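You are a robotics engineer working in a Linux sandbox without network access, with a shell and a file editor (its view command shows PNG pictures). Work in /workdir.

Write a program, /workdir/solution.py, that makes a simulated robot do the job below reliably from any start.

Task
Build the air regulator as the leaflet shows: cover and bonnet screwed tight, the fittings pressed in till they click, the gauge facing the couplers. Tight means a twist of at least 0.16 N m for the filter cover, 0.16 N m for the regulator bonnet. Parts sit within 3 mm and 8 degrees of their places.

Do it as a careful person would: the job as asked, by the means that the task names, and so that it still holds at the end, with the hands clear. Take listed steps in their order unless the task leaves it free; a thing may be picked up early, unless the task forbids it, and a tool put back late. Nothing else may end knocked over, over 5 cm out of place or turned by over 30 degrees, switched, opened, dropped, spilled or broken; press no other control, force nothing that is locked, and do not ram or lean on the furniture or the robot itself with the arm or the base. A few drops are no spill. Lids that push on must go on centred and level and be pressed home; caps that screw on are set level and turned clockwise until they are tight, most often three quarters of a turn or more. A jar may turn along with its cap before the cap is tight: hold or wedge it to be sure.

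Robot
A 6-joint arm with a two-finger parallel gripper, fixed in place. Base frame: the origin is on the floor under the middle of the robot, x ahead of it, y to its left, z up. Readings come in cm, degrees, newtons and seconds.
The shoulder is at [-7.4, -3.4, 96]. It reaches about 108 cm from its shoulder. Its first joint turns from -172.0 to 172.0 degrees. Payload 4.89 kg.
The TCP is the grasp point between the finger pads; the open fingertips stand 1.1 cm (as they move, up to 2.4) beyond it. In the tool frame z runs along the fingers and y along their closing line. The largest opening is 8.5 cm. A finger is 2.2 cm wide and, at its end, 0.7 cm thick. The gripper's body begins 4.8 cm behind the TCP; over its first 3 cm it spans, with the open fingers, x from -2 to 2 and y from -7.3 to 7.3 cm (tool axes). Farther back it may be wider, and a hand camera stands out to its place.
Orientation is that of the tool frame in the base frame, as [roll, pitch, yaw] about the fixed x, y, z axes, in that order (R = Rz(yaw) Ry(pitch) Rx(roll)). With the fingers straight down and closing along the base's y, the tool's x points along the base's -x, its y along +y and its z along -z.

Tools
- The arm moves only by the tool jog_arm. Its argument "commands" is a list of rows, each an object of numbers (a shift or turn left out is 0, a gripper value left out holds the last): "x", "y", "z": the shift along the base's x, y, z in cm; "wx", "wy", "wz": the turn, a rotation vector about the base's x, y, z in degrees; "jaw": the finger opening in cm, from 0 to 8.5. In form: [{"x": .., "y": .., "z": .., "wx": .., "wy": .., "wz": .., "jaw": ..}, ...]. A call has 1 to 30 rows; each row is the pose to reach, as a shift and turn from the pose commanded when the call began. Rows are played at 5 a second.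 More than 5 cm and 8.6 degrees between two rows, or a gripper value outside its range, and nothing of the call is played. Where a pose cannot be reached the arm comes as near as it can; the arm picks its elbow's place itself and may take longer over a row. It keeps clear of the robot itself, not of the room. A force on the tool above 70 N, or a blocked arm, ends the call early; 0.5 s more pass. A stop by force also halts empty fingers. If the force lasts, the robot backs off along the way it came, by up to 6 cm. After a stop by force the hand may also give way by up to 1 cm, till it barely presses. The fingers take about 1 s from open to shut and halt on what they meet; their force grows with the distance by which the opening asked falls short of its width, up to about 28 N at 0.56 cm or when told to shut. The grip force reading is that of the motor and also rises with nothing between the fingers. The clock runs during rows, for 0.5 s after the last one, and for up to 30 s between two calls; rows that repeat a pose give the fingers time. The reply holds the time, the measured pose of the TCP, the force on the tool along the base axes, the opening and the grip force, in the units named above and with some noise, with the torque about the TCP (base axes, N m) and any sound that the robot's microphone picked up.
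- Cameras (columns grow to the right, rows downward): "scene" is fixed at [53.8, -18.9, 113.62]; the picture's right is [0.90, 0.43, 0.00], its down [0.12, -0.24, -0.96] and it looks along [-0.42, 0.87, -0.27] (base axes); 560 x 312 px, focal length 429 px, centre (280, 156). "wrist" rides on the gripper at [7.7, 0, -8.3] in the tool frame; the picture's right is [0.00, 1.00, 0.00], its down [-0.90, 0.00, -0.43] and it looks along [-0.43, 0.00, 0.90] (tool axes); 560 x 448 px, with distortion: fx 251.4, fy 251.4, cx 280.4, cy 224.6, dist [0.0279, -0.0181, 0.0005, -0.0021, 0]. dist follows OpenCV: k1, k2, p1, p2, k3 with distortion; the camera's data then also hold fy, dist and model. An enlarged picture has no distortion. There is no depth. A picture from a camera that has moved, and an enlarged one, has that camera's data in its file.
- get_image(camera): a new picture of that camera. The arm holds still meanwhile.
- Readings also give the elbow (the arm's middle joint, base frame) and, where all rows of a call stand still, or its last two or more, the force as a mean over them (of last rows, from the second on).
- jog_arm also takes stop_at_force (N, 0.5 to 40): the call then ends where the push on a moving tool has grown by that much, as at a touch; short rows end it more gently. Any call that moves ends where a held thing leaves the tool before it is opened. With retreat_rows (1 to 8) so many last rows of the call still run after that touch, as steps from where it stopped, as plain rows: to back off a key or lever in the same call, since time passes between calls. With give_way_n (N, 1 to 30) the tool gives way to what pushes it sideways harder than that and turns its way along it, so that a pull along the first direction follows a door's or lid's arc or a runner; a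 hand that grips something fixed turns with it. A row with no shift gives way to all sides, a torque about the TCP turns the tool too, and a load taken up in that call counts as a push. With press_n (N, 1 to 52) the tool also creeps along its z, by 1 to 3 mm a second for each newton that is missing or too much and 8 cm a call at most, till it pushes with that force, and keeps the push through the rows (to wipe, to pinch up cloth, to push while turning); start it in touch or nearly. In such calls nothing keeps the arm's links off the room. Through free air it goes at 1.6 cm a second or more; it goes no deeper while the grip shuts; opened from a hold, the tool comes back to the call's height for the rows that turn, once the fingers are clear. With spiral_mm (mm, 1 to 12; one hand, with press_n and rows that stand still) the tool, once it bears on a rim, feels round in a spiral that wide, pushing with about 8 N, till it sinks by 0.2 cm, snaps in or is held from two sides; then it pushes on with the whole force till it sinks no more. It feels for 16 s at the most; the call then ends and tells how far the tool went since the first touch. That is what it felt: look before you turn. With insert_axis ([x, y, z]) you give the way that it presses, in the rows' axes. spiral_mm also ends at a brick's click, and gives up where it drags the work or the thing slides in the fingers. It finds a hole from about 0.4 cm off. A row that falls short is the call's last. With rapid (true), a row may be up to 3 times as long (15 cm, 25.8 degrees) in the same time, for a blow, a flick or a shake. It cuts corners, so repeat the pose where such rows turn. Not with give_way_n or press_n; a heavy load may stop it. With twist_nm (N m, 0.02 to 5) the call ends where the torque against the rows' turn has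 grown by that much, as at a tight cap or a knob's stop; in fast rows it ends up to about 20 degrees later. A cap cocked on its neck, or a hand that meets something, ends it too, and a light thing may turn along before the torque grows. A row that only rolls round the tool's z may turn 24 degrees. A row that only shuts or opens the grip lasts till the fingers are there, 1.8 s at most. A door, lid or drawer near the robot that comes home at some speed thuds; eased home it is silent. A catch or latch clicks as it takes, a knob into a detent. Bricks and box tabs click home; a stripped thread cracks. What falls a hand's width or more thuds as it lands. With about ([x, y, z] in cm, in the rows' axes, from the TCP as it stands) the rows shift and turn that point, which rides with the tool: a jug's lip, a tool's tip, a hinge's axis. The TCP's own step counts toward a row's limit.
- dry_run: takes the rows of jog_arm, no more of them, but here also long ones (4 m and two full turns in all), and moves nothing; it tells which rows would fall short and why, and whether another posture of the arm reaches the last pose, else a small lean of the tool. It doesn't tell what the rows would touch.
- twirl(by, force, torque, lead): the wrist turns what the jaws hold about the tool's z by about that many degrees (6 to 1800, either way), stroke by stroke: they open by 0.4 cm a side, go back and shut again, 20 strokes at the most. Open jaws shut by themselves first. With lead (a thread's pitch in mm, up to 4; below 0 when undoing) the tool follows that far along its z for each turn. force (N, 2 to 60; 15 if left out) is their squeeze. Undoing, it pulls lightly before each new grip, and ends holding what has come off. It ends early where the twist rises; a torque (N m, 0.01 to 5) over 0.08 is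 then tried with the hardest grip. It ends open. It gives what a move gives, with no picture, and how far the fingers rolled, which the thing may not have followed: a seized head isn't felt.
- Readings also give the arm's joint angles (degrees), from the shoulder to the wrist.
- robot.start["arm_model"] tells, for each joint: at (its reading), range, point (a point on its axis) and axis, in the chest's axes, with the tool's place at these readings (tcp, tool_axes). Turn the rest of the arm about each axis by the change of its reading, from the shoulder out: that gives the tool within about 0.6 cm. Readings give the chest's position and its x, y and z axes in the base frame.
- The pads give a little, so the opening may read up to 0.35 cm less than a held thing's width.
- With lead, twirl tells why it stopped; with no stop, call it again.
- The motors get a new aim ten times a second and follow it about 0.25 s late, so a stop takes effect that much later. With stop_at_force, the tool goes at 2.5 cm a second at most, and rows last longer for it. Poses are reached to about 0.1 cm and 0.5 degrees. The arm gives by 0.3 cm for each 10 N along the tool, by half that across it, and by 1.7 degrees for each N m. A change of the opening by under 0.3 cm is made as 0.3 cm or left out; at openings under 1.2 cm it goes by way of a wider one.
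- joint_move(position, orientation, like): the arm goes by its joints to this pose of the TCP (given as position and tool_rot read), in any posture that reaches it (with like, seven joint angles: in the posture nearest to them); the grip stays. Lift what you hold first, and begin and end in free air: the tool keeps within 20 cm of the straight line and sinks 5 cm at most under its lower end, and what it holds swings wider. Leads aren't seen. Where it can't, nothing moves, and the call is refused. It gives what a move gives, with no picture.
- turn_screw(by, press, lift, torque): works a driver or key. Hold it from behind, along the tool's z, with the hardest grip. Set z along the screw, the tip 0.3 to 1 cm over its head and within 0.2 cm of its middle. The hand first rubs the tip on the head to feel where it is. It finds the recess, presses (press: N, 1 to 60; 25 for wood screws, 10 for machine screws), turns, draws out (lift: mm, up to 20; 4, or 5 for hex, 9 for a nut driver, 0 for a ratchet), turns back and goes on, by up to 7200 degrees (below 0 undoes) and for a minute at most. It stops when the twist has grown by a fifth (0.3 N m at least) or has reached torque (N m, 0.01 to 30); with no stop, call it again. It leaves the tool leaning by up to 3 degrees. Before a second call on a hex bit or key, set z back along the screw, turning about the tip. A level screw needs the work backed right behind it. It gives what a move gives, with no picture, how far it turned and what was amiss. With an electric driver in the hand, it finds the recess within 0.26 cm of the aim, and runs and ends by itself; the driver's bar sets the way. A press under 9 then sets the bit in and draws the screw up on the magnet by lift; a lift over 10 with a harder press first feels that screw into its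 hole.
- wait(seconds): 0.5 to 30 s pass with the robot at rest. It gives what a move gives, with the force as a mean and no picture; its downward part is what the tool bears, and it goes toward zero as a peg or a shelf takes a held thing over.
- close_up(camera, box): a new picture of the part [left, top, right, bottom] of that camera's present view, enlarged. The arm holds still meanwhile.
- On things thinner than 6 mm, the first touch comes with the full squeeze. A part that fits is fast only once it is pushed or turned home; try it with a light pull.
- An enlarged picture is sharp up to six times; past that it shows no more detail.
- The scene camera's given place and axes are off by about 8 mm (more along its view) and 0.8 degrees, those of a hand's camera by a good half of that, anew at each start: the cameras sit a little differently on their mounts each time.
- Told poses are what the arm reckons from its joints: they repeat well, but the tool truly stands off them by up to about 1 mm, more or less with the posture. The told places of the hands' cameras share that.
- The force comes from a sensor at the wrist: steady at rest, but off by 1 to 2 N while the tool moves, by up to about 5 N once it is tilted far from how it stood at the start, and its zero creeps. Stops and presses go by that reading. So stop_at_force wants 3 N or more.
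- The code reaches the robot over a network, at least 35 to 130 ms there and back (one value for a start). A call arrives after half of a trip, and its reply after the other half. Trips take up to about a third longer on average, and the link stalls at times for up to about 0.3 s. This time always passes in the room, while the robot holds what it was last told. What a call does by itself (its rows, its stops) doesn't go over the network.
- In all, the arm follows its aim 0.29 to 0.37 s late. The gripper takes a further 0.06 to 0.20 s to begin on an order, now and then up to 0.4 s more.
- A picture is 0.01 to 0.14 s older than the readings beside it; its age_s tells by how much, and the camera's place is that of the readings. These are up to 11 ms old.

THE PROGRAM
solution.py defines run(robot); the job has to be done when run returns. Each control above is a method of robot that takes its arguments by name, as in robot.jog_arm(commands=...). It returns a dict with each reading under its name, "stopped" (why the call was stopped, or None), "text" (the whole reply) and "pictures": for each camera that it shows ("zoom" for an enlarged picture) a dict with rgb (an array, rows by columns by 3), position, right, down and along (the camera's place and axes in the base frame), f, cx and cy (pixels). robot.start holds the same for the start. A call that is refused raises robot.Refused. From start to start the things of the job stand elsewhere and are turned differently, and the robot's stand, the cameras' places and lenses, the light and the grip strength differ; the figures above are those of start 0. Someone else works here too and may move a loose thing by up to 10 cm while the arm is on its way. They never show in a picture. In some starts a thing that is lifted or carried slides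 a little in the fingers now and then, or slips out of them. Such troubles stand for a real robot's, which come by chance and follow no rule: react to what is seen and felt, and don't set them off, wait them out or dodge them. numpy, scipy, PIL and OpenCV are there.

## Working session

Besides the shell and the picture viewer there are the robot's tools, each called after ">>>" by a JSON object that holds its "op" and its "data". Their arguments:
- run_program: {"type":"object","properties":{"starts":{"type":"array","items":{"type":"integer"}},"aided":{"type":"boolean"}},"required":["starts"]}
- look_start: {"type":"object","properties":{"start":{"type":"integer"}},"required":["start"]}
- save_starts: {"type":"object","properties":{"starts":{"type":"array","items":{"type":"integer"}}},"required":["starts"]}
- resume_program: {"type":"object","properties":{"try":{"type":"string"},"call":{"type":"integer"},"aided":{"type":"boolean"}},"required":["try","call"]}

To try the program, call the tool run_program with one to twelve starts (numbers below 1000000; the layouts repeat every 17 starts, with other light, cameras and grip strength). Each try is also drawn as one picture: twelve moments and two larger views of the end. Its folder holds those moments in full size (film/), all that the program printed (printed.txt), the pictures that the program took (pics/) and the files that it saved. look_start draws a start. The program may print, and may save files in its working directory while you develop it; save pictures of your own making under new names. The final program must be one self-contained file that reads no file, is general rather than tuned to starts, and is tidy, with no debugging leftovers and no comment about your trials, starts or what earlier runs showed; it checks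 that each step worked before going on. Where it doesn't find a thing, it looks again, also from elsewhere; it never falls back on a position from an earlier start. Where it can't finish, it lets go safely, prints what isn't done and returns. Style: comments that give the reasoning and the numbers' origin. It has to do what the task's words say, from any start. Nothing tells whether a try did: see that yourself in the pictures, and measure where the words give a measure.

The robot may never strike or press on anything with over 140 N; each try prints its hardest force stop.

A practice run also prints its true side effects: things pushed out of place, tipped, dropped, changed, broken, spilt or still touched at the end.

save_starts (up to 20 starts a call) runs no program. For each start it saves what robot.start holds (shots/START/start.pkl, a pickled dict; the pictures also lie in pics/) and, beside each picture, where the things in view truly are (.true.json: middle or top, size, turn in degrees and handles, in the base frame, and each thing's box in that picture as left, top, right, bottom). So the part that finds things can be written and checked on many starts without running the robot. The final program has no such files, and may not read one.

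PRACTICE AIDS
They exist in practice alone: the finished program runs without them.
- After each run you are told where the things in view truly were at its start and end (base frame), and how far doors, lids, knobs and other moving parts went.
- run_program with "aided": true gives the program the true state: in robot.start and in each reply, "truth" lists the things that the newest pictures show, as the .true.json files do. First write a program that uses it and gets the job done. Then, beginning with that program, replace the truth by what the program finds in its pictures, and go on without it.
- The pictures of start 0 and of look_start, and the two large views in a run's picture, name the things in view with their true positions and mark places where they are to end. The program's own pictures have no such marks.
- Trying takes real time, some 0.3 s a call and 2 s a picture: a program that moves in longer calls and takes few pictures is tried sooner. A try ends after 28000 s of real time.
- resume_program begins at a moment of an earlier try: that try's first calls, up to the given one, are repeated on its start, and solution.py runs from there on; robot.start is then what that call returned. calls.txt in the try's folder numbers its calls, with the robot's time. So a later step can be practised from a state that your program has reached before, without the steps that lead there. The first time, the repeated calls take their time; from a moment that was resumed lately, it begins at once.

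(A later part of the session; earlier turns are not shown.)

```bash
cd /workdir/dev; cat p60_grasps.py; cat p45_find.py
```

```text
# ----------------------------------------------------------------------------
# Choosing grasps. A part that lies has to be turned upright in the hand, so
# the fingers lean by about 45 degrees both at the table and at the port.
# ----------------------------------------------------------------------------

PLAYS = (0.55, 0.3)  # how far each finger stands off a part before it closes: as a rule, and in a tight spot
LETTING_GO = 0.7  # how much the fingers open to let go
LEAST_ROOM = 0.12
THREAD = 0.5  # how far a cap sinks while it is screwed on


def release_height(part):
    """Where the fingers let a part go. A cap then rests on its thread; the others drop the rest of the way."""
    return part.seat + {"cap": THREAD, "insert": 0.2, "fitting": 0.45}[part.kind]


class Grasp:
    """A way to take a part. `bite` is the length of the line along which the pads touch it."""

    def __init__(self, tool, place, hold, lean, bite):
        self.tool, self.place, self.grip = tool, place, inverse(tool) @ place
        self.width, self.spare, self.lean, self.bite = hold.width, hold.spare, lean, bite
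        self.opening = min(hold.width + 2 * PLAYS[0], 8.5)
        # A long bite keeps the part from turning between the pads.
        self.score = 0.5 * min(bite, 2.2) - 6e-5 * lean ** 2 - 0.5 * hold.spare


def under_pads(points, width, margin=0.0):
    """Which points, in the tool frame, lie between the two pads."""
    back = fingertip(width) - points[:, 2]
    return (np.abs(points[:, 0]) < PAD_HALF + margin) & (back > -margin) & (back < PAD_LENGTH + margin)


def grasps(part, place, floor):
    """Grasps of a resting part with a level closing line, at many leans from the plumb line."""
    for hold in part.holds:
        contact = carry(place, hold.line)
        axis, leans = unit(contact[-1] - contact[0]), range(-60, 61, 15 if hold.spare else 5)
        if hold.across is not None:
            sides = [sign * place[:3, :3] @ hold.across for sign in (1, -1)]
        elif is_upright(place):
            sides = [unit(np.cross(axis, heading(yaw))) for yaw in range(0, 360, 15)]
            leans = () if hold.spare else (-45, -30, -15, 0, 15, 30)
        else:
            sides = [sign * unit(np.cross(UP, axis)) for sign in (1, -1)]
        tip = fingertip(hold.width)
        for y, lean in itertools.product((y for y in sides if abs(y[2]) < 0.3), leans):
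            z = turn(y * lean) @ unit(y * y[2] - UP)
            rotation = np.column_stack([np.cross(y, z), y, z])
            # An upright round part may be given any turn; with this one it can be laid down.
            lower = np.cross(y, place[:3, 2])
            spun = place if hold.across is not None or not is_upright(place) else pose(
                place[:3, 3], frame(place[:3, 2], lower if lower @ z > 0 else -lower))
            for along in np.arange(-0.15, hold.length + 0.7, 0.3):
                tool = pose(contact[0] + along * axis - z * (tip - PAD_HALF), rotation)
                lowest = carry(tool, [(x, 0, tip) for x in (-PAD_HALF, PAD_HALF)])[:, 2].min()
                tool = shifted(tool, UP * max(0, floor + 0.2 - lowest))
                bite = under_pads(carry(inverse(tool), contact), hold.width).mean() * hold.length
                if bite < (0.8 if hold.spare else 1.1):
                    continue
                # No thicker piece of the part may come between the pads.
                skin = carry(inverse(tool) @ place, part.points)
                if np.abs(skin[under_pads(skin, hold.width, 0.15), 1]).max(initial=0) < hold.width / 2 + 0.05:
                    yield Grasp(tool, spun, hold, lean, bite)


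def merit(room):
    """The worth of some room round the fingers: the first millimetres count most."""
    return np.where(room > LEAST_ROOM, 1.5 * np.sqrt(np.clip(room, 0, 0.6)), -np.inf)


class Planner:
    """Finds a grasp that suits both the place where a part is and the one where it is to go."""

    GOOD = 2.1  # a grasp with a lower score is worth laying the part down anew

    def __init__(self, hand, part):
        self.hand, self.part, self.scene = hand, part, hand.scene
        self.refresh()

    def refresh(self):
        self.solids = self.scene.solids(self.part)
        self.seats = spins(self.scene.port(self.part.port, release_height(self.part)), 10)
        self.known = {}

    def room(self, tools, gap, solids=None):
        """The room at each pose, where the hand can also go straight up from it."""
        tools, shape = np.array(tools), outline(gap)
        rooms = self.hand.room(tools, shape, self.solids if solids is None else solids)
        for height in (2.0, 5.0, 9.0):
            free = rooms > LEAST_ROOM
            if free.any():
                raised = pose(UP * height) @ tools[free]
                rooms[free] = np.minimum(rooms[free], 2 * self.hand.room(raised, shape, self.solids))
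        return rooms

    def picks(self, place):
        """The grasps for which there is room at `place`, best first."""
        lowest = carry(place, self.part.points)[:, 2].min()
        found = list(grasps(self.part, place, self.scene.table if lowest < self.scene.table + 1 else lowest))
        solids = self.solids + solids_of(self.part, place)
        for width in {grasp.width for grasp in found}:
            group = [grasp for grasp in found if grasp.width == width]
            openings = np.minimum(width + 2 * np.array(PLAYS), 8.5)
            merits = np.array([merit(self.room([grasp.tool for grasp in group], opening, solids))
                               for opening in openings])
            for grasp, column in zip(group, merits.T):
                grasp.opening, grasp.score = openings[column.argmax()], grasp.score + column.max()
        return sorted((grasp for grasp in found if grasp.score > -np.inf), key=lambda grasp: -grasp.score)

    def at_port(self, grip, width):
        """The merit of each turn of the seated part, held with this grip."""
        return merit(self.room(self.seats @ inverse(grip), width + LETTING_GO))

    def port_merit(self, grasp):
        """The merit of the grasp at the port. A hand that leans little stays well over the table."""
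        key = (grasp.width, *np.round(grasp.grip[:3, 2:], 2).ravel())
        lean = angle_between(-grasp.grip[:3, 2], UP)
        if grasp.spare or lean > 90:
            return -np.inf
            self.known[key] = self.at_port(grasp.grip, grasp.width).max() - 6e-5 * lean ** 2

    def seat_for(self, grip, width, start):
        """The seated pose that leaves most room and takes the least turning from the tool pose `start`."""
        tools = self.seats @ inverse(grip)
        q, _ = self.hand.kinematics.solve(np.concatenate([[start], tools]))
        merits = self.at_port(grip, width) - 0.0007 * np.abs(q[1:] - q[0]).sum(1)
        for k in np.argsort(-merits)[:8]:
            if merits[k] > -np.inf and self.hand.route(start, shifted(tools[k], UP * 6),
                                                       outline(width, self.part, grip), self.part):
                return self.seats[k]
        return None

    def usable(self, grasp):
        return self.hand.way_to(shifted(grasp.tool, UP * self.hand.cruising(grasp.tool, outline(grasp.opening))),
                                grasp.opening) is not None

    def direct(self, picks):
        """The score of the best grasp with which the part goes straight to its port, and that grasp."""
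        best = (-np.inf, None)
        for grasp in picks:
            if grasp.score + merit(1.0) - 6e-5 * angle_between(-grasp.grip[:3, 2], UP) ** 2 < best[0] + 0.02:
                continue
            score = grasp.score + self.port_merit(grasp)
            if (score > best[0] + 0.02 and self.usable(grasp)
                    and self.seat_for(grasp.grip, grasp.width, grasp.tool) is not None):
                best = (score, grasp)
        return best

    def spots(self, away):
        """Free spots on the table round the block, the nearest to the part first."""
        grid = carry(self.scene.block, [(x, y, 1 - BLOCK_HEIGHT) for x in range(-30, 31, 3) for y in range(-18, 19, 3)])
        free = clearance(grid[:, None], 0, self.solids, 9)
        if away is not None:
            free = np.minimum(free, np.linalg.norm(grid - away, axis=1) - 6)
        here = carry(self.scene.places[self.part], self.part.middle)
        costs = np.linalg.norm(grid - here, axis=1) - 8 * free + 100 * (free < 5)
        chosen = []
        for spot in grid[np.argsort(costs)][:np.sum(free >= 5)]:
            if all(math.dist(spot, other) > 8 for other in chosen):
                chosen.append(spot - UP)
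        return chosen[:12]

    def detour(self, picks, away=None):
        """A grasp, and a resting pose to lay the part down in, from which it can go to its port.

        Returns them after the score that the second grasp will have."""
        kinds = {(g.width, *np.round(g.grip[:3, 2] * 4)): g for g in picks[::-1]}
        firsts = sorted(kinds.values(), key=lambda grasp: -grasp.score)
        layings = np.array([pose(spot, turn(UP * yaw)) for spot in self.spots(away) for yaw in range(0, 360, 20)])
        options = []
        for rest in self.part.rests if len(layings) else ():
            seconds = sorted(((g.score + self.port_merit(g), g) for g in grasps(self.part, rest, 0.0)),
                             key=lambda pair: -pair[0])
            seconds = list({g.lean: (score, g) for score, g in seconds[::-1] if score > -np.inf}.values())[-6:]
            goals = layings @ rest
            if not seconds:
                continue
            # A part turns a little as it is let go, so the second grasp has to do for 8 degrees either way.
            astray = [layings @ pose(rotation=turn(UP * yaw)) @ rest for yaw in (-8, 8)]
            then = np.max([score + merit(np.min([self.room(lain @ inverse(g.grip), g.opening) for lain in astray], 0))
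                           for score, g in seconds], 0)
            good = np.nonzero(then > max(then.max() - 0.25, -99))[0]
            good = good[np.argsort(-then[good], kind="stable")][:80]
            # A hand that leans by more than 60 degrees would lie on the table.
            for grasp in [g for g in firsts if len(good) and (rest @ inverse(g.grip))[2, 2] < -0.5][:16]:
                tools = goals[good] @ inverse(grasp.grip)
                q, _ = self.hand.kinematics.solve(np.concatenate([[grasp.tool], tools]))
                total = (grasp.score + then[good] + merit(self.room(tools, grasp.width + LETTING_GO))
                         - 0.001 * np.abs(q[1:] - q[0]).sum(1) - 0.3 * (rest is not self.part.rests[0]))
                options.append((total.max(), then[good][total.argmax()], grasp, goals[good][total.argmax()]))
        for total, score, grasp, goal in sorted(options, key=lambda option: -option[0])[:12]:
            if total > -np.inf and self.usable(grasp) and self.hand.route(
                    grasp.tool, goal @ inverse(grasp.grip), outline(grasp.width, self.part, grasp.grip), self.part):
                return score, grasp, goal
        return -np.inf, None, None

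    def shove(self, place):
        """The start of the shut fingers, and their move, that brings the part farthest into the open."""
        points, tip = carry(place, self.part.points[::3]), UP * fingertip(0)
        top = points[points[:, 2] > points[:, 2].max() - 0.25].mean(0)
        foot = np.r_[points.mean(0)[:2], points[:, 2].min()]
        best, shares = (-np.inf, None, None), np.linspace(0, 1, 7)
        for yaw, distance in itertools.product(range(0, 360, 15), (3, 6)):
            way = heading(azimuth(place[:3, 2]) + yaw)
            gaps = clearance(points + shares[:, None, None] * way * distance, 0, self.solids, 2.5)
            if gaps.min() < min(gaps[0], 0) - 0.1:
                continue
            # A push from behind is surer than a drag from on top, and across its axis a part rolls away.
            gain = gaps[-1] - 0.05 * distance - 0.7 * abs(math.sin(math.radians(yaw)))
            rear = foot - way * (((foot - points) @ way).max() + PAD_HALF + 0.2) + 0.5 * UP
            starts = [(gain, tool) for tool in spins(pose(top - 0.3 * UP + tip, frame(-UP, way)), 45)]
            starts += [(gain + 1.5, tool) for tool in spins(pose(rear + tip, frame(-UP, way)), 180)]
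            for score, tool in (start for start in starts if start[0] + merit(1.0) > best[0]):
                score += merit(self.room([shifted(tool, k * distance * way) for k in shares], 0.0).min())
                best = max(best, (score, tool, way * distance), key=lambda option: option[0])
        return best[1:]

# ----------------------------------------------------------------------------
# Finding things in pictures
# ----------------------------------------------------------------------------

def peaks(picture, name, point, radius, floor):
    """The pixels where a patch of that radius is most like the material, best first."""
    size = radius * picture.scale_at(point)
    shrink = max(1, int(size / 2))
    smooth = cv2.GaussianBlur(picture.like(name)[::shrink, ::shrink], (0, 0), size / shrink)
    window = np.ones((2 * int(2 * size / shrink) + 1,) * 2, np.uint8)
    rows, columns = np.nonzero((smooth >= cv2.dilate(smooth, window)) & (smooth > floor))
    return (np.column_stack([columns, rows]) * shrink)[np.argsort(-smooth[rows, columns])]


def find_block(picture, top):
    """The block's pose from its red, yellow and blue rings, or None. `top` is its likely height."""
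    middle = picture.at_height(picture.centre, top)
    red, yellow, blue = (picture.at_height(peaks(picture, name, middle, 0.9, 0.3)[:20], top) for name in RINGS)
    best, span = (0.45, None), PORTS["blue"][0] - PORTS["red"][0]
    for r, y, b in itertools.product(red, yellow, blue):
        if abs(math.dist(r, b) / span - 1) < 0.2 and math.dist((r + b) / 2, y) < 0.9:
            centre = picture.eye + ((r + y + b) / 3 - picture.eye) * span / math.dist(r, b)
            guess = pose(centre, turn(UP * azimuth(b - r))) @ pose((0, -PORTS["yellow"][1], 0))
            freedoms = on_level(0.5, 4) + [slide(unit(centre - picture.eye), 2.5)]
            place, quality = fit([picture], RING_MARKS, guess, freedoms)
            best = max(best, (quality, place), key=lambda pair: pair[0])
    return best[1]


def rings_match(pictures, block, hidden):
    """Whether those of the rings that should show have their colours there."""
    values, out = [], np.array([heading(angle) for angle in range(0, 360, 20)])
    for picture, ring in itertools.product(pictures, RINGS):
        points = carry(block, (*PORTS[ring], 0) + 1.2 * out)
        pixels = picture.project(points)
        columns, rows = pixels[picture.shows(pixels) & ~hidden(points, picture.eye)].round().astype(int).T
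        values += list(picture.like(ring)[rows, columns])
    return len(values) < 18 or np.mean(values) > 0.3


def colour_match(picture, part, place, shifts=np.zeros((1, 2)), hidden=None, alone=True):
    """How well a part at `place` explains the picture's colours, for each of the pixel shifts.

    It is 1 where each visible point has its material and, for a part that rests `alone` on the
    wood, the halo has none of the part's main one.
    """
    towards = unit(carry(inverse(place), picture.eye) - part.middle)
    points, materials, weights, halo = part.looks(tuple(np.round(towards * 4)))
    world = carry(place, np.vstack([points, halo]))
    pixels = picture.project(world) + shifts[:, None]
    seen = picture.shows(pixels, 0)
    if hidden is not None:
        seen &= ~hidden(world, picture.eye)
    columns, rows = np.clip(pixels + 0.5, 0, picture.size - 1).astype(int).T
    layers = np.r_[materials, np.full(len(halo), MATERIALS.index(part.colour))]
    likeness = picture.likeness[layers[:, None], rows, columns].T * seen
    count = len(points)
    inside = likeness[:, :count] @ weights / np.maximum(seen[:, :count] @ weights, 0.7 if alone else 0.3)
    return inside - 0.8 * alone * likeness[:, count:].sum(1) / np.maximum(seen[:, count:].sum(1), 0.5 * len(halo))


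def is_upright(place):
    return abs(place[2, 2]) > 0.9


def in_view(picture, part, place, hidden):
    """Whether nearly all of a part at `place` would show in the picture."""
    points = carry(place, part.points[::9])
    return np.mean(picture.shows(picture.project(points)) & ~hidden(points, picture.eye)) > 0.8


def rate(pictures, part, place, quality, hidden, alone=True):
    """A fitted part's score from its colours and its edges; a true find has 0.6 to 0.9."""
    match = np.mean([colour_match(picture, part, place, hidden=hidden, alone=alone)[0] for picture in pictures])
    return 0.65 * match + 0.35 * quality if alone else 0.4 * match + 0.6 * quality


def any_way(part, place, reach):
    """The freedoms of a part that rests on nothing known. Only the gauge's roll shows."""
    axes = place[:3, :3 if part is GAUGE else 2].T
    return [slide(axis, reach) for axis in np.eye(3)] + [swing(axis, 25 * reach) for axis in axes]


def settle(pictures, part, place, reach, hidden, table):
    """Fit a resting part to the pictures that show it. Returns its pose, its score, and the share
    of its outline that was found."""
    pictures = [p for p in pictures if p.shows(p.project(carry(place, part.middle)), 10)] or pictures
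    pictures = [p for p in pictures if in_view(p, part, place, hidden)] or pictures
    alone = part.rests_on(table, place)
    if alone or len(pictures) < 2:
        freedoms = on_level(reach, 20 * reach)[:2 if is_upright(place) else 3]
    else:
        freedoms = any_way(part, place, reach)
    place, quality = fit(pictures, part, place, freedoms, hidden)
    return place, rate(pictures, part, place, quality, hidden, alone), quality


def clues(part):
    """The materials by which a part is looked for. With its dial up, the gauge shows little of its case."""
    return [part.colour] + ["white"] * (part is GAUGE)


def guesses(picture, part, material, rests, floor, hidden, alone=True):
    """Rough poses of a part in one of the `rests` on a floor of that height, wherever one of its
    materials shows. Each comes after its colour match."""
    own = part.points[part.materials == MATERIALS.index(material)]
    core, radius = own.mean(0), np.hypot(own[:, 0], own[:, 1]).max()
    seeds = peaks(picture, material, picture.at_height(picture.centre, floor), 0.55 * min(radius, part.radius), 0.4)
    seeds = seeds[~hidden(picture.at_height(seeds, floor + part.radius), picture.eye)][:8]
    steps = np.array(list(itertools.product(np.linspace(-1.2, 1.2, 9), repeat=2)))
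    for seed, rest in itertools.product(seeds, rests):
        height = floor + carry(rest, core)[2]
        spot = picture.at_height(seed, height)
        shifts = steps * picture.scale_at(spot)
        for yaw in range(0, 360, 360 if is_upright(rest) else 15):
            place = pose(rotation=turn(UP * yaw)) @ rest
            place = shifted(place, spot - carry(place, core))
            scores = colour_match(picture, part, place, shifts, alone=alone)
            moved = picture.at_height(seed + shifts[scores.argmax()], height) - spot
            yield scores.max(), shifted(place, moved)


def distinct(rough, part, count):
    """The best rough poses that differ from one another."""
    chosen = []
    for match, place in sorted(rough, key=lambda guess: -guess[0]):
        if match < 0.4 or len(chosen) == count:
            break
        if not any(math.dist(carry(place, part.middle), carry(other, part.middle)) < 1.2
                   and angle_between(place[:3, 2], other[:3, 2]) < 40
                   and (part is not GAUGE or angle_between(place[:3, 0], other[:3, 0]) < 60) for other in chosen):
            chosen.append(place)
    return chosen


def overlaps(part, place, solids, depth=0.05):
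    points = carry(place, part.points[::5])
    return any(np.mean(solid.distance(points) < -depth) > 0.08 for solid in solids)


def take_stock(scene, pictures):
    """Bring the places of the loose parts up to date. Returns the parts that were seen."""
    hidden, claims = behind(scene.fixed()), []
    for part in (part for part in PARTS if part not in scene.fitted):
        rough = [guess for picture, material in itertools.product(pictures, clues(part))
                 for guess in guesses(picture, part, material, part.rests, scene.table, hidden)]
        for start in distinct(rough, part, 10):
            place, score, _ = settle(pictures, part, start, 0.5, hidden, scene.table)
            # From one side, a part in an odd posture can pass for another one.
            odd = not np.allclose(place[2, :3], part.rests[0][2, :3], atol=0.05)
            claims.append((score - 0.05 * odd, part, place, True))
        known = scene.places.pop(part, None)
        if known is not None:
            place, score, _ = settle(pictures, part, known, 0.4, hidden, scene.table)
            claims.append((score, part, place, True))
            if not any(in_view(picture, part, known, hidden) for picture in pictures):
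                claims.append((0.75, part, known, False))  # out of sight, it is taken to have stayed
    seen, taken = set(), []
    for score, part, place, sighted in sorted(claims, key=lambda claim: -claim[0]):
        if score > 0.5 and part not in scene.places and not overlaps(part, place, taken):
            scene.places[part] = place
            taken += solids_of(part, place)
            seen |= {part} if sighted else set()
    return seen


def find_perched(scene, pictures, part):
    """The score and the pose of a part that lies on other things or leans against them."""
    solids = scene.solids(part)
    hidden, rough = behind(solids), []
    sides = (-UP, UP, (0, 1, 0), (0, -1, 0)) if part is GAUGE else (-UP,)
    rests = [lying(part.radius, slope, x) for slope in (-50, -25, 0, 25, 50) for x in sides]
    rests += [STANDING, upside_down(part.length)]
    # The nipple's steel is much like the block's, but its brass stem shows.
    for picture, material in itertools.product(pictures, ["brass"] if part is NIPPLE else clues(part)):
        found = guesses(picture, part, material, rests, scene.block[2, 3], hidden, part is not NIPPLE)
        for place in distinct(found, part, 16):
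            # How far along the line of sight it lies is told by the other pictures.
            ray = unit(carry(place, part.middle) - picture.eye)
            places = [shifted(place, ray * step) for step in np.arange(-2, 4.9, 0.4)]
            rough += [(np.mean([colour_match(p, part, place, hidden=hidden, alone=False) for p in pictures]), place)
                      for place in places if not overlaps(part, place, solids, 0.4)]
    best = (0.0, None)
    for place in distinct(rough, part, 12):
        for reach in (0.7, 0.3):
            place, quality = fit(pictures, part, place, any_way(part, place, reach), hidden)
        points = carry(place, part.points[::5])
        shown = np.mean([p.shows(p.project(points)) & ~hidden(points, p.eye) for p in pictures])
        if shown > 0.5 and points[:, 2].min() > scene.table - 0.3 and not overlaps(part, place, solids, 0.2):
            best = max(best, (rate(pictures, part, place, quality, hidden, False), place), key=lambda pair: pair[0])
    return best


class TableMap:
    """The pictures of the table, laid out flat round the block."""

    CELL, HALF = 0.25, (56, 40)

    def __init__(self, pictures, block):
        self.pictures = pictures
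        self.corner = block @ pose((-self.HALF[0], -self.HALF[1], -BLOCK_HEIGHT))
        x, y = np.meshgrid(*(np.arange(0, 2 * half, self.CELL) for half in self.HALF))
        self.points = carry(self.corner, np.dstack([x, y, 0 * x]))

    def layer(self, material, height):
        """The likeness to a material, for things of that height; 0 where nothing was seen."""
        total, weights = 0.0, 1e-6
        for picture in self.pictures:
            pixels = picture.project(self.points + UP * height).astype(np.float32)
            weight = picture.shows(pixels) / np.sum((self.points - picture.eye)[..., :2] ** 2 + 50, -1) ** 2 * 1e6
            total = total + weight * cv2.remap(picture.like(material), pixels, None, cv2.INTER_LINEAR)
            weights = weights + weight
        return np.float32(total / weights)

    def rectangles(self, layer, half, yaws, open_back=False):
        """The poses and scores of rectangles that are filled and have an empty border, best first."""
        steps = np.arange(-int((half[0] + 2) / self.CELL), int((half[0] + 2) / self.CELL) + 1) * self.CELL
        grid = np.dstack([*np.meshgrid(steps, steps), np.zeros((len(steps),) * 2)])
        scores = []
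        for yaw in yaws:
            x, y, _ = np.moveaxis(grid @ turn(UP * yaw), -1, 0)
            beyond = np.maximum(np.abs(x) - half[0], np.abs(y) - half[1])
            inside, border = beyond < 0, (beyond >= 0) & (beyond < 1.2) & ((y < half[1]) | (not open_back))
            scores.append(cv2.filter2D(layer, -1, np.float32(inside / inside.sum() - border / border.sum())))
        best, turns = np.max(scores, 0), np.argmax(scores, 0)
        while True:
            cell = np.unravel_index(best.argmax(), best.shape)
            place = pose(self.points[cell], turn(UP * yaws[turns[cell]]) @ self.corner[:3, :3])
            yield place, best[cell]
            best[Solid(place, (half[0] + 2, half[1] + 2, 1)).distance(self.points) < 0] = -1

    def stands(self):
        """The wooden stands as solids."""
        found = self.rectangles(self.layer("stand", STAND_HEIGHT), STAND_HALF, np.arange(0, 180, 3))
        tops = [fit(self.pictures, STAND_MARKS, shifted(place, UP * STAND_HEIGHT), on_level(0.5, 5))[0]
                for place, score in itertools.islice(found, 3) if score > 0.4]
        return [slab(top, np.add(STAND_HALF, 0.1), STAND_HEIGHT) for top in tops]

    def leaflet(self):
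        """The leaflet, and the room behind it, as solids. The white card is found by its lower edge."""
        strip = (LEAFLET_HALF[0], 0.75)
        place, score = next(self.rectangles(self.layer("white", 0), strip, np.arange(-24, 24.1, 1.5), True))
        if score < 0.45:
            return []
        foot = place @ pose((0, -strip[1], 0))
        card = foot @ pose(rotation=turn((-LEAFLET_LEAN, 0, 0))) @ pose((0, 3.8, LEAFLET_HALF[1] - 2))
        wall = pose(carry(foot, (0, LEAFLET_DEPTH, 0)), self.corner[:3, :3]) @ pose((0, 20, 0))
        return [Solid(card, (LEAFLET_HALF[0] + 0.6, 4, LEAFLET_HALF[1] + 2.3)), Solid(wall, (100, 20, 100))]
```

```bash
cd /workdir/dev; cat p50_hand.py; sed -n 150,325p p20_shapes.py; cat x3.py
```

```text
# ----------------------------------------------------------------------------
# Moving the hand and its camera over the table
# ----------------------------------------------------------------------------

def outline(gap, part=None, grip=None):
    """The balls of the hand, and of a part in it."""
    own = hand_balls(round(gap, 1))
    if part is None:
        return own
    points = carry(grip, part.points[::11])
    return np.vstack([own, np.column_stack([points, np.full(len(points), 0.1)])])


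class Hand(Arm):
    """The arm, with ways that keep clear of the scene, and the wrist camera."""

    CRUISE = 6.8  # over the table: higher than any loose part, should one have been moved
    AIM = 11.0  # the angle between the tool's z and the camera's line to what it looks at

    def __init__(self, robot):
        super().__init__(robot)
        self.lens = robot.start["pictures"]["wrist"]
        self.mount = inverse(self.tool) @ camera_pose(self.lens)
        self.correction = np.eye(4)
        self.scene = None
        self.held = None  # the part in the fingers ...
        self.grip = None  # ... its pose in the tool frame ...
        self.width = 0.0  # ... and its width between the pads
        self.last_seen = None  # where the part in question last was
        self.wood = None  # the table's colour
        self.stops = []  # the tool poses at which a step has failed

    def reaches(self, tools, spare=3):
        """Which tool poses lie within reach with so many degrees to spare, and not where a step
        has failed twice."""
        tools, stops = np.asarray(tools), np.reshape(self.stops, (-1, 4, 4))
        distances = np.linalg.norm(tools[:, None, :3, 3] - stops[:, :3, 3], axis=-1)
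        cosines = (np.einsum("aij,bij->ab", tools[:, :3, :3], stops[:, :3, :3]) - 1) / 2
        near = (distances < 4) & (cosines > math.cos(math.radians(20)))
        return (self.kinematics.solve(tools)[1] > spare) & (near.sum(1) < 2)

    def room(self, tools, shape, solids, enough=0.7, spare=3):
        """The least gap round the balls `shape` and the wrist, for each tool pose; -inf where the
        pose is out of reach."""
        tools = np.asarray(tools)
        gaps, reached = np.full(len(tools), -np.inf), self.reaches(tools, spare)
        if reached.any():
            tools = tools[reached]
            housings = self.kinematics.housings(self.kinematics.solve(tools)[0])
            count = housings.shape[1]
            points = shape[:, :3] @ tools[:, :3, :3].transpose(0, 2, 1) + tools[:, None, :3, 3]
            points, radii = np.hstack([points, housings]), np.r_[shape[:, 3], [Kinematics.HOUSING] * count]
            # The table's height is known best, so the hand may come nearer to it.
            gaps[reached] = 3 * ((points[..., 2] - radii).min(1) - self.scene.table)
            low = np.r_[shape[:, 2] > -7, [False] * count]
            for chosen in (low, ~low):  # the fingers apart from the rest: each then has few things near it
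                gaps[reached] = np.minimum(gaps[reached], clearance(points[:, chosen], radii[chosen], solids, enough))
        return gaps

    def sweep(self, a, b):
        """Close poses from `a` to `b`. The TCP goes straight while the tool turns as the
        joints would turn it, which never winds the wrist into its stop."""
        (qa, qb), spare = self.kinematics.solve([a, b])
        if spare.min() < 0:
            return None
        count = 1 + int(max(np.abs(qb - qa).sum() / 3, gap_between(a, b)[0]))
        shares = np.arange(1, count)[:, None] / count
        return [pose(*pair) for pair in zip(a[:3, 3] + (b - a)[:3, 3] * shares,
                                            self.kinematics.rotations(qa + (qb - qa) * shares))] + [b]

    def smooth(self, poses):
        q, spare = self.kinematics.solve(poses)
        return spare.min() > 0 and np.abs(np.diff(q, axis=0)).max() < 20

    def cruising(self, tool, shape):
        """How far the tool has to rise to clear the loose parts."""
        return self.scene.table + self.CRUISE - (carry(tool, shape[:, :3])[:, 2] - shape[:, 3]).min()

    def route(self, start, goal, shape, without=None):
        """The rows to `goal`: up, across as low as the scene lets, and down. None if there is no way."""
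        if self.scene is None:
            across = self.sweep(start, goal)
            return thinned(start, across) if across and self.smooth([start] + across) else None
        solids = self.scene.solids(without)
        inward = unit((self.kinematics.base - (start + goal)[:3, 3] / 2) * (1, 1, 0))
        starts, goals = ([shifted(t, UP * max(0, self.cruising(t, shape) + extra))
                          for extra in (0, 2, 4, 7, 11, 16, 22)] for t in (start, goal))
        # The way keeps 1 cm off everything, but it may lead out of a spot that has less.
        least = min(1.0, self.room(starts, shape, solids, 1.3, 0).max() - 0.2)
        for a, b in zip(starts, goals):
            straight = self.sweep(a, b)
            # A bend towards the robot goes round the leaflet, and one away from it round its own base.
            for bend in (0, 10, -10, 20) if straight else ():
                across = [shifted(t, inward * bend * math.sin(math.pi * (k + 1) / len(straight)))
                          for k, t in enumerate(straight)]
                poses = line(start, a, 1) + across + line(b, goal, 1)
                needs = np.minimum(max(least, -3) + 0.1 * np.arange(len(across) + 1), 1.0)
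                if ((bend == 0 or len(across) > 3 * abs(bend)) and self.smooth([start] + poses)
                        and np.all(self.room([a] + across, shape, solids, 1.3, 0) > needs)):
                    return thinned(start, poses, (a, b))
        return None

    def way_to(self, goal, jaw=None):
        shape = outline(max(self.gap, self.jaw if jaw is None else jaw), self.held, self.grip)
        return self.route(self.aim, goal, shape, self.held)

    def go(self, poses, jaw=None, **options):
        """Play the poses. Returns whether a force on the tool stopped them; raises where the part
        has dropped or the arm itself was held up."""
        way = [self.aim] + poses
        stopped = self.play(poses, jaw, **options)
        if self.held is not None and (self.gap < self.width - 0.6 or "left the tool" in stopped):
            part, self.held = self.held, None
            self.last_seen = carry(self.tool @ self.grip, part.middle)
            raise Trouble(f"the {part.name} slipped out of the fingers")
        if "blocked" in stopped or "out of reach" in stopped:
            self.stops += [self.tool] * 2
            # The way that it came is known to be free.
            reached = np.argmin([np.dot(gap_between(self.tool, t), (1, 0.3)) for t in way])
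            back = way[:max(1, reached)][::-1]
            self.play(line(self.aim, back[0]) + back[1:])
            raise Trouble("the arm was held up")
        return stopped

    def twirl(self, **arguments):
        """Returns why the robot stopped turning."""
        self.read(self.call("twirl", **arguments))
        self.aim, self.jaw = self.tool, self.gap
        note("twirl", rolled=self.reply.get("fingers rolled"), stopped=self.reply["stopped"], force=self.force, gap=self.gap)
        return self.reply["stopped"] or ""

    def travel(self, goal, jaw=None):
        rows = self.way_to(goal, jaw)
        if rows is None:
            raise Trouble("no free way")
        # The fingers change their opening only once the hand has risen.
        low = 0 if jaw is None or self.scene is None else sum(1 for _ in itertools.takewhile(
            lambda t: math.dist(t[:2, 3], self.aim[:2, 3]) < 0.01 and t[2, 3] > self.aim[2, 3], rows[:-1]))
        if self.go(rows[:low]) or self.go(rows[low:] + [goal], jaw):
            self.stops += [self.tool] * 2
            raise Trouble("the hand met something on its way")

    def view(self, point, distance, yaw, lean):
        """The tool pose from which the camera sees `point` in the middle of the field above the fingers."""
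        rotation = frame(-UP, heading(yaw))
        rotation = turn(-rotation[:, 1] * lean) @ rotation
        ray = rotation @ turn((0, -self.AIM, 0)) @ UP
        return pose(point - distance * ray - rotation @ self.mount[:3, 3], rotation)

    def face(self, point, distance, yaws, leans=(0, 12, 24, 36, 46)):
        """Bring the camera over a point, as upright as the arm's reach and the scene allow."""
        for lean, yaw in itertools.product(leans, yaws):
            goal = self.view(point, distance, yaw, lean)
            jaw = 8.5 if self.held is None else None
            if self.reaches([goal])[0] and self.way_to(goal, jaw):
                return self.travel(goal, jaw)
        raise Trouble("no view of that place")

    def shoot(self, points=None):
        """An enlarged picture that just holds the points, or else of the field above the fingers."""
        size = np.array(self.lens["rgb"].shape[1::-1])
        if points is None:
            # The open fingertips come into view 35 degrees from the tool's z.
            points = carry(self.tool @ pose(self.mount[:3, 3]),
                           [turn((0, -angle, 0)) @ UP * 30 for angle in (2 * self.AIM - 34, 34)])
        local = carry(inverse(self.tool @ self.mount @ self.correction), points)
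        pixels = self.lens["f"] * local[:, :2] / np.maximum(local[:, 2:], 1) + (self.lens["cx"], self.lens["cy"])
        low, high = np.clip(pixels.min(0), 0, size), np.clip(pixels.max(0), 0, size)
        span = size * max(1 / 6, ((high - low) / size).max())
        corner = np.clip((low + high - span) / 2, 0, size - span)
        reply = self.call("close_up", camera="wrist", box=[int(v) for v in (*corner, *(corner + span))])
        picture = Picture(reply["pictures"]["zoom"], self.correction)
        picture.sort_colours(self.wood)
        # The arm is at rest and free now, so the next rows count from where it truly is.
        self.aim = self.tool = picture.told @ inverse(self.mount)
        return picture


def around(centre, radius):
    return centre + radius * np.vstack([np.eye(3), -np.eye(3)])


def thinned(start, poses, corners=()):
    """As few of the poses as the limit on a row (5 cm, 8.6 degrees) allows."""
    rows = [start]
    for here, then in zip(poses, poses[1:]):
        distance, angle = gap_between(rows[-1], then)
        corner = any(np.allclose(here, t) for t in corners) and gap_between(rows[-1], here)[0] > 0.5
        if distance > 4.5 or angle > 8 or corner:
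            rows.append(here)
    return rows[1:] + poses[-1:]

    def edges(self, eye, spacing):
        points, directions = (np.vstack(c) for c in zip(*(p.edges(eye, spacing) for p in self.pieces)))
        seen = ~self.hidden(points, eye)
        return points[seen], directions[seen]


class Coil(Part):
    """A spring is full of edges, so only the border of its colour is traced."""

    def edges(self, eye, spacing):
        points, directions = super().edges(eye, spacing)
        rays = unit(points - eye)
        sides = 0.12 * unit(np.cross(directions, rays))
        along = np.linspace(-4, 4, 81)[:, None, None] * rays
        right, left = (self.pieces[0].contains(points + k * sides + along).any(0) for k in (1, -1))
        border = right != left
        return points[border], np.where(right[:, None], directions, -directions)[border]

    def layer(self, picture):
        return cv2.GaussianBlur(picture.like(self.colour), (0, 0), 1) / 2


class Hold:
    """Where the pads may take a part: on both sides of the line from `a` to `b`, `width` apart.

    `across` is their closing line; on a round part any line square to the axis will do. A spare
    hold only serves to get the part out of a tight spot.
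    """

    def __init__(self, a, b, width, across=None, spare=False):
        self.line = np.linspace(np.array(a, float), np.array(b, float), 25)
        self.length, self.width, self.across, self.spare = math.dist(a, b), width, across, spare


def round_hold(low, high, width):
    return [Hold(UP * low, UP * high, width)]


class Lines:
    """Fixed edges: points, and the edge's direction at each.

    With a `layer`, an edge is a rise in that layer of a picture, from its right to its left.
    """

    def __init__(self, points, directions, layer=None):
        self.points, self.directions, self.layer = points, directions, layer
        self.middle = points.mean(0)

    def edges(self, eye, spacing):
        return self.points, self.directions


def marks(circles, half=None):
    """Level circles (x, y, z, radius), and a rectangle with those half sizes round them."""
    circles, out = np.array(circles, float), np.array([heading(7.5 * k) for k in range(48)])
    points = [(circles[:, None, :3] + circles[:, None, 3:] * out).reshape(-1, 3)]
    directions = [np.tile(np.cross(UP, out), (len(circles), 1))]
    for along, side in itertools.product((0, 1), (1, -1)) if half else ():
        steps = np.arange(0.6 - half[along], half[along] - 0.6, 0.3)
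        points.append(np.outer(steps, np.eye(3)[along]) + side * half[1 - along] * np.eye(3)[1 - along])
        directions.append(np.tile(np.eye(3)[along], (len(steps), 1)))
    return Lines(np.vstack(points), np.vstack(directions))


PAD_HALF, PAD_LENGTH = 1.1, 3.75


def fingertip(gap):
    """How far the fingertips stand beyond the TCP; they swing on links 5.5 cm long."""
    return math.sqrt(5.5 ** 2 - (gap / 2 - 0.68) ** 2) - 3.1


def pad_faces(gap):
    """The grey sides of the finger pads, in the tool frame, where black borders on them."""
    tip, points, directions = fingertip(gap), [], []
    for side in (1, -1):
        inner, outer = side * (gap / 2 + 0.14), side * (gap / 2 + 0.655)
        corners = np.array([(PAD_HALF, y, tip - back) for y, back in
                            ((inner, 0.2), (inner, PAD_LENGTH), (outer, PAD_LENGTH), (outer, 1.5))])
        for a, b in zip(corners, corners[1:]):
            points.append(np.linspace(a, b, 18)[2:-2])
            directions.append(np.tile(side * unit(b - a), (14, 1)))
    return Lines(np.vstack(points), np.vstack(directions), lambda picture: picture.tones[..., 0])


# The block's frame lies in the middle of its top; x runs to the right and y to the back,
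# as the leaflet shows it.
BLOCK_HALF, BLOCK_HEIGHT, NECK_HEIGHT = (10.2, 5.0), 2.8, 1.0
PORTS = {"in": (-8.2, -3.1), "red": (-4.1, -3.1), "yellow": (0.0, -3.1), "blue": (4.1, -3.1),
         "safe": (8.2, -3.1), "filter": (-6.8, 2.12), "valve": (0.2, 2.12), "gauge": (7.2, 2.12)}
RINGS = ("red", "yellow", "blue")
NECKS = {"filter": (1.55, 1.36), "valve": (1.35, 1.15)}  # the radii of their top faces
RING_CIRCLES = [(*PORTS[port], 0, radius) for port in RINGS for radius in (1.4, 0.73)]
RING_MARKS = marks(RING_CIRCLES)
BLOCK_MARKS = marks(RING_CIRCLES + [(*PORTS[port], 0, 0.62) for port in ("in", "safe", "gauge")]
                    + [(*PORTS[port], NECK_HEIGHT, radius) for port in NECKS for radius in NECKS[port]],
                    BLOCK_HALF)

# A wooden stand's frame lies in the middle of its top, with x along its three holes.
STAND_HALF, STAND_HEIGHT = (8.0, 2.5), 2.2
STAND_MARKS = marks([(x, 0, 0, 0.6) for x in (-5.3, 0, 5.3)], STAND_HALF)
# The leaflet is an A3 card that leans back on a prop.
LEAFLET_HALF, LEAFLET_LEAN, LEAFLET_DEPTH = (21.0, 14.85), 27.0, 19.3

# All fittings end in the same brass stem with an O-ring.
STEM_LENGTH = 1.4
STEM = [(0, 0, "brass"), (0.35, 0, "brass"), (0.5, 0.18, "brass"), (0.5, 0.5, "black"),
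        (0.5, 0.7, "brass"), (0.5, STEM_LENGTH, "brass")]
STANDING = np.eye(4)


def lying(height, slope=0.0, x=-UP):
    """On its side, with the axis at that height where z = 0."""
    return pose(UP * height, frame((1, 0, math.tan(math.radians(slope))), x))


def upside_down(length):
    return pose(UP * length, frame(-UP, (1, 0, 0)))


def coupler(colour):
    outline = STEM + [(0.95, 1.4, "brass"), (0.95, 2.6, colour), (1.1, 2.62, colour), (1.1, 4.78, colour),
                      (0.92, 4.88, "brass"), (0.9, 5.2, "brass"), (0.55, 5.2, "brass"), (0.55, 4.4, "brass"),
                      (0, 4.4)]
    part = Part(colour + " coupler", "fitting", 5.2, [Lathe(outline)], colour, -STEM_LENGTH,
                round_hold(2.6, 4.8, 2.2), [lying(1.1), upside_down(5.2)])
    part.colour = colour
    return part


FILTER = Part("filter element", "insert", 4.0, [Lathe(
    [(0.75, 0, "white"), (1.1, 0, "white"), (1.2, 0.12, "white"), (1.2, 3.88, "white"), (1.1, 4, "white"),
     (0.75, 4, "white"), (0.75, 0)])],
    "filter", 0.0, round_hold(0.1, 3.9, 2.4), [STANDING, lying(1.2)])
COVER = Part("filter cover", "cap", 5.3, [Lathe(
    [(1.78, 0, "sky"), (2.1, 0, "sky"), (2.1, 4.4, "sky"), (2.05, 4.85, "sky"), (1.6, 5.3, "sky"), (0, 5.3, "sky"),
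     (0, 4.9, "sky"), (1.78, 4.9, "sky"), (1.78, 0)])],
    "filter", 0.0, round_hold(0, 4.5, 4.2), [lying(2.1), STANDING, upside_down(5.3)])
PLUNGER = Part("valve plunger", "insert", 5.0, [Lathe(
    [(0, 0, "brass"), (0.88, 0, "brass"), (1, 0.15, "brass"), (1, 0.55, "black"), (1, 0.8, "brass"),
     (1, 2.5, "brass"), (0.9, 2.6, "brass"), (0.6, 2.6, "brass"), (0.6, 4.75, "brass"), (0.42, 5, "brass"), (0, 5)])],
    "valve", -1.6, round_hold(0.2, 2.5, 2.0) + round_hold(2.6, 4.75, 1.2), [STANDING, lying(1.0)])
# The spring is drawn as the tube that its coils fill; their ends rise and fall by a pitch of 0.4 cm.
SPRING = Coil("coil spring", "insert", 3.0, [Lathe(
    [(0.7, 0.25, "green"), (0.98, 0.25, "green"), (0.98, 2.75, "green"), (0.7, 2.75, "green"), (0.7, 0.25)])],
    "valve", 1.2, round_hold(0, 3, 2.0), [STANDING, lying(1.0)])
BONNET = Part("regulator bonnet", "cap", 6.4, [Lathe(
    [(1.55, 0, "black"), (1.78, 0, "black"), (1.87, 0.12, "black"), (1.87, 4.5, "black"), (1.83, 5, "black"),
     (1.4, 5.25, "black"), (1.4, 6.25, "black"), (1.2, 6.4, "black"), (0, 6.4, "black"), (0, 4.9, "black"),
     (1.55, 4.9, "black"), (1.55, 0)])],
    "valve", 0.0, round_hold(0, 4.7, 3.8), [lying(1.9), STANDING, upside_down(6.4)])
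# The gauge's dial looks along its x. It rests on a face, or on its rim and the tip of its stem.
DIAL = UP * 4.8  # the middle of its case
GAUGE = Part("pressure gauge", "fitting", 6.9, [
    Lathe(STEM + [(0, STEM_LENGTH)]),
    Lathe([(0, 1.4, "brass"), (0.7, 1.4, "brass"), (0.7, 2.75, "brass"), (0, 2.75)], square=True),
    Lathe([(0, 0, "black"), (1.97, 0, "black"), (2.1, 0.13, "black"), (2.1, 2.2, "black"), (1.92, 2.2, "white"),
           (0, 2.2)], pose(DIAL - (1.1, 0, 0), frame((1, 0, 0), UP)))],
    "gauge", -STEM_LENGTH,
    [Hold(DIAL - (1.1, 0, 0), DIAL + (1.1, 0, 0), 4.2, (0, 1, 0)), Hold(UP * 3.4, UP * 6.8, 2.2, (1, 0, 0))],
    [lying(1.1), lying(1.1, x=UP), lying(0.4, 20.7, (0, 1, 0)), lying(0.4, 20.7, (0, -1, 0))])
SAFETY = Part("safety valve", "fitting", 5.8, [Lathe(
    STEM + [(0.95, 1.4, "brass"), (0.95, 2.4, "brass"), (0.8, 2.45, "brass"), (0.8, 2.9, "black"),
            (0.8, 3.2, "brass"), (0.8, 4.8, "brass"), (0.6, 5, "brass"), (0.2, 5, "steel"), (0.2, 5.4, "steel"),
            (0.5, 5.42, "steel"), (0.5, 5.7, "steel"), (0.4, 5.8, "steel"), (0, 5.8)])],
    "safe", -STEM_LENGTH, round_hold(2.6, 4.8, 1.6), [lying(1.1, -3.6)])
NIPPLE = Part("hose nipple", "fitting", 5.0, [Lathe(
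    STEM[:-1] + [(0.5, 1.4, "steel"), (0.95, 1.4, "steel"), (0.95, 2.8, "steel"), (0.5, 2.92, "steel"),
                 (0.65, 3, "steel"), (0.5, 3.65, "steel"), (0.65, 3.72, "steel"), (0.5, 4.35, "steel"),
                 (0.62, 4.42, "steel"), (0.48, 5, "steel"), (0.3, 5, "steel"), (0.3, 4.4, "steel"), (0, 4.4)])],
    "in", -STEM_LENGTH, round_hold(1.4, 2.85, 1.9), [lying(0.95)])

# The leaflet's order, steps 2 to 9.
PARTS = [FILTER, COVER, PLUNGER, SPRING, BONNET, GAUGE, SAFETY, NIPPLE,
         coupler("blue"), coupler("yellow"), coupler("red")]


import pickle, time, traceback
LOG=[]; SPY=[None]
def fmt(v):
    if isinstance(v,np.ndarray): return str(np.round(v,2).tolist()) if v.size<5 else '@%s z%s'%(np.round(v[:3,3],2).tolist(),np.round(v[:3,2],2).tolist())
    return '%.2f'%v if isinstance(v,(float,np.floating)) else str(v)[:70]
def note(what,**k):
    s=SPY[0]; tr=''
    if 'part' in k and what in('hover','measure','grip','perched','confirm') and k['part'] in s.T:
        t=s.T[k['part']]; tr=' TRUE %s yaw %s tilt %s'%(t['centre'],t['yaw'],t['tilt'])
        if 'place' in k: tr+=' err '+fmt(carry(k['place'],[p for p in PARTS if p.name==k['part']][0].middle)-t['centre'])
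    s.f.write('%3d %5.0f %s %s%s\n'%(len(LOG),s.t,what,' '.join(a+'='+fmt(b) for a,b in k.items()),tr)); s.f.flush()
class Spy:
    def __init__(s,r): s.r=r; s.start=r.start; s.Refused=r.Refused; s.T={}; s.t=0; s.f=open('notes.txt','w')
    def __getattr__(s,n):
        def f(**k):
            r=getattr(s.r,n)(**k); s.t=r.get('time',s.t)
            for t in r.get('truth') or []: s.T[t['name']]=t
            LOG.append((n,k,dict(r)))
            if r.get('heard'): note('HEARD',sound=r['heard'])
            return r
        return f
_run=run; _print=print
def print(*a):
    if a[0]!='Fitted:': _print(len(LOG),*a)
    note('** '+' '.join(map(str,a)))
_init=Hand.__init__; HANDS=[]
def _i(self,robot): _init(self,robot); HANDS.append(self)
Hand.__init__=_i
def run(robot):
    s=SPY[0]=Spy(robot); t0=time.process_time()
    try: _run(s)
    except Exception: _print(traceback.format_exc()[-900:])
    finally:
        _print('cpu %.0f calls %d'%(time.process_time()-t0,len(LOG)))
        h=HANDS[0]; pickle.dump(dict(log=LOG,start=robot.start,correction=h.correction,wood=h.wood,block=h.scene and h.scene.block),open('log2.pkl','wb'))
```

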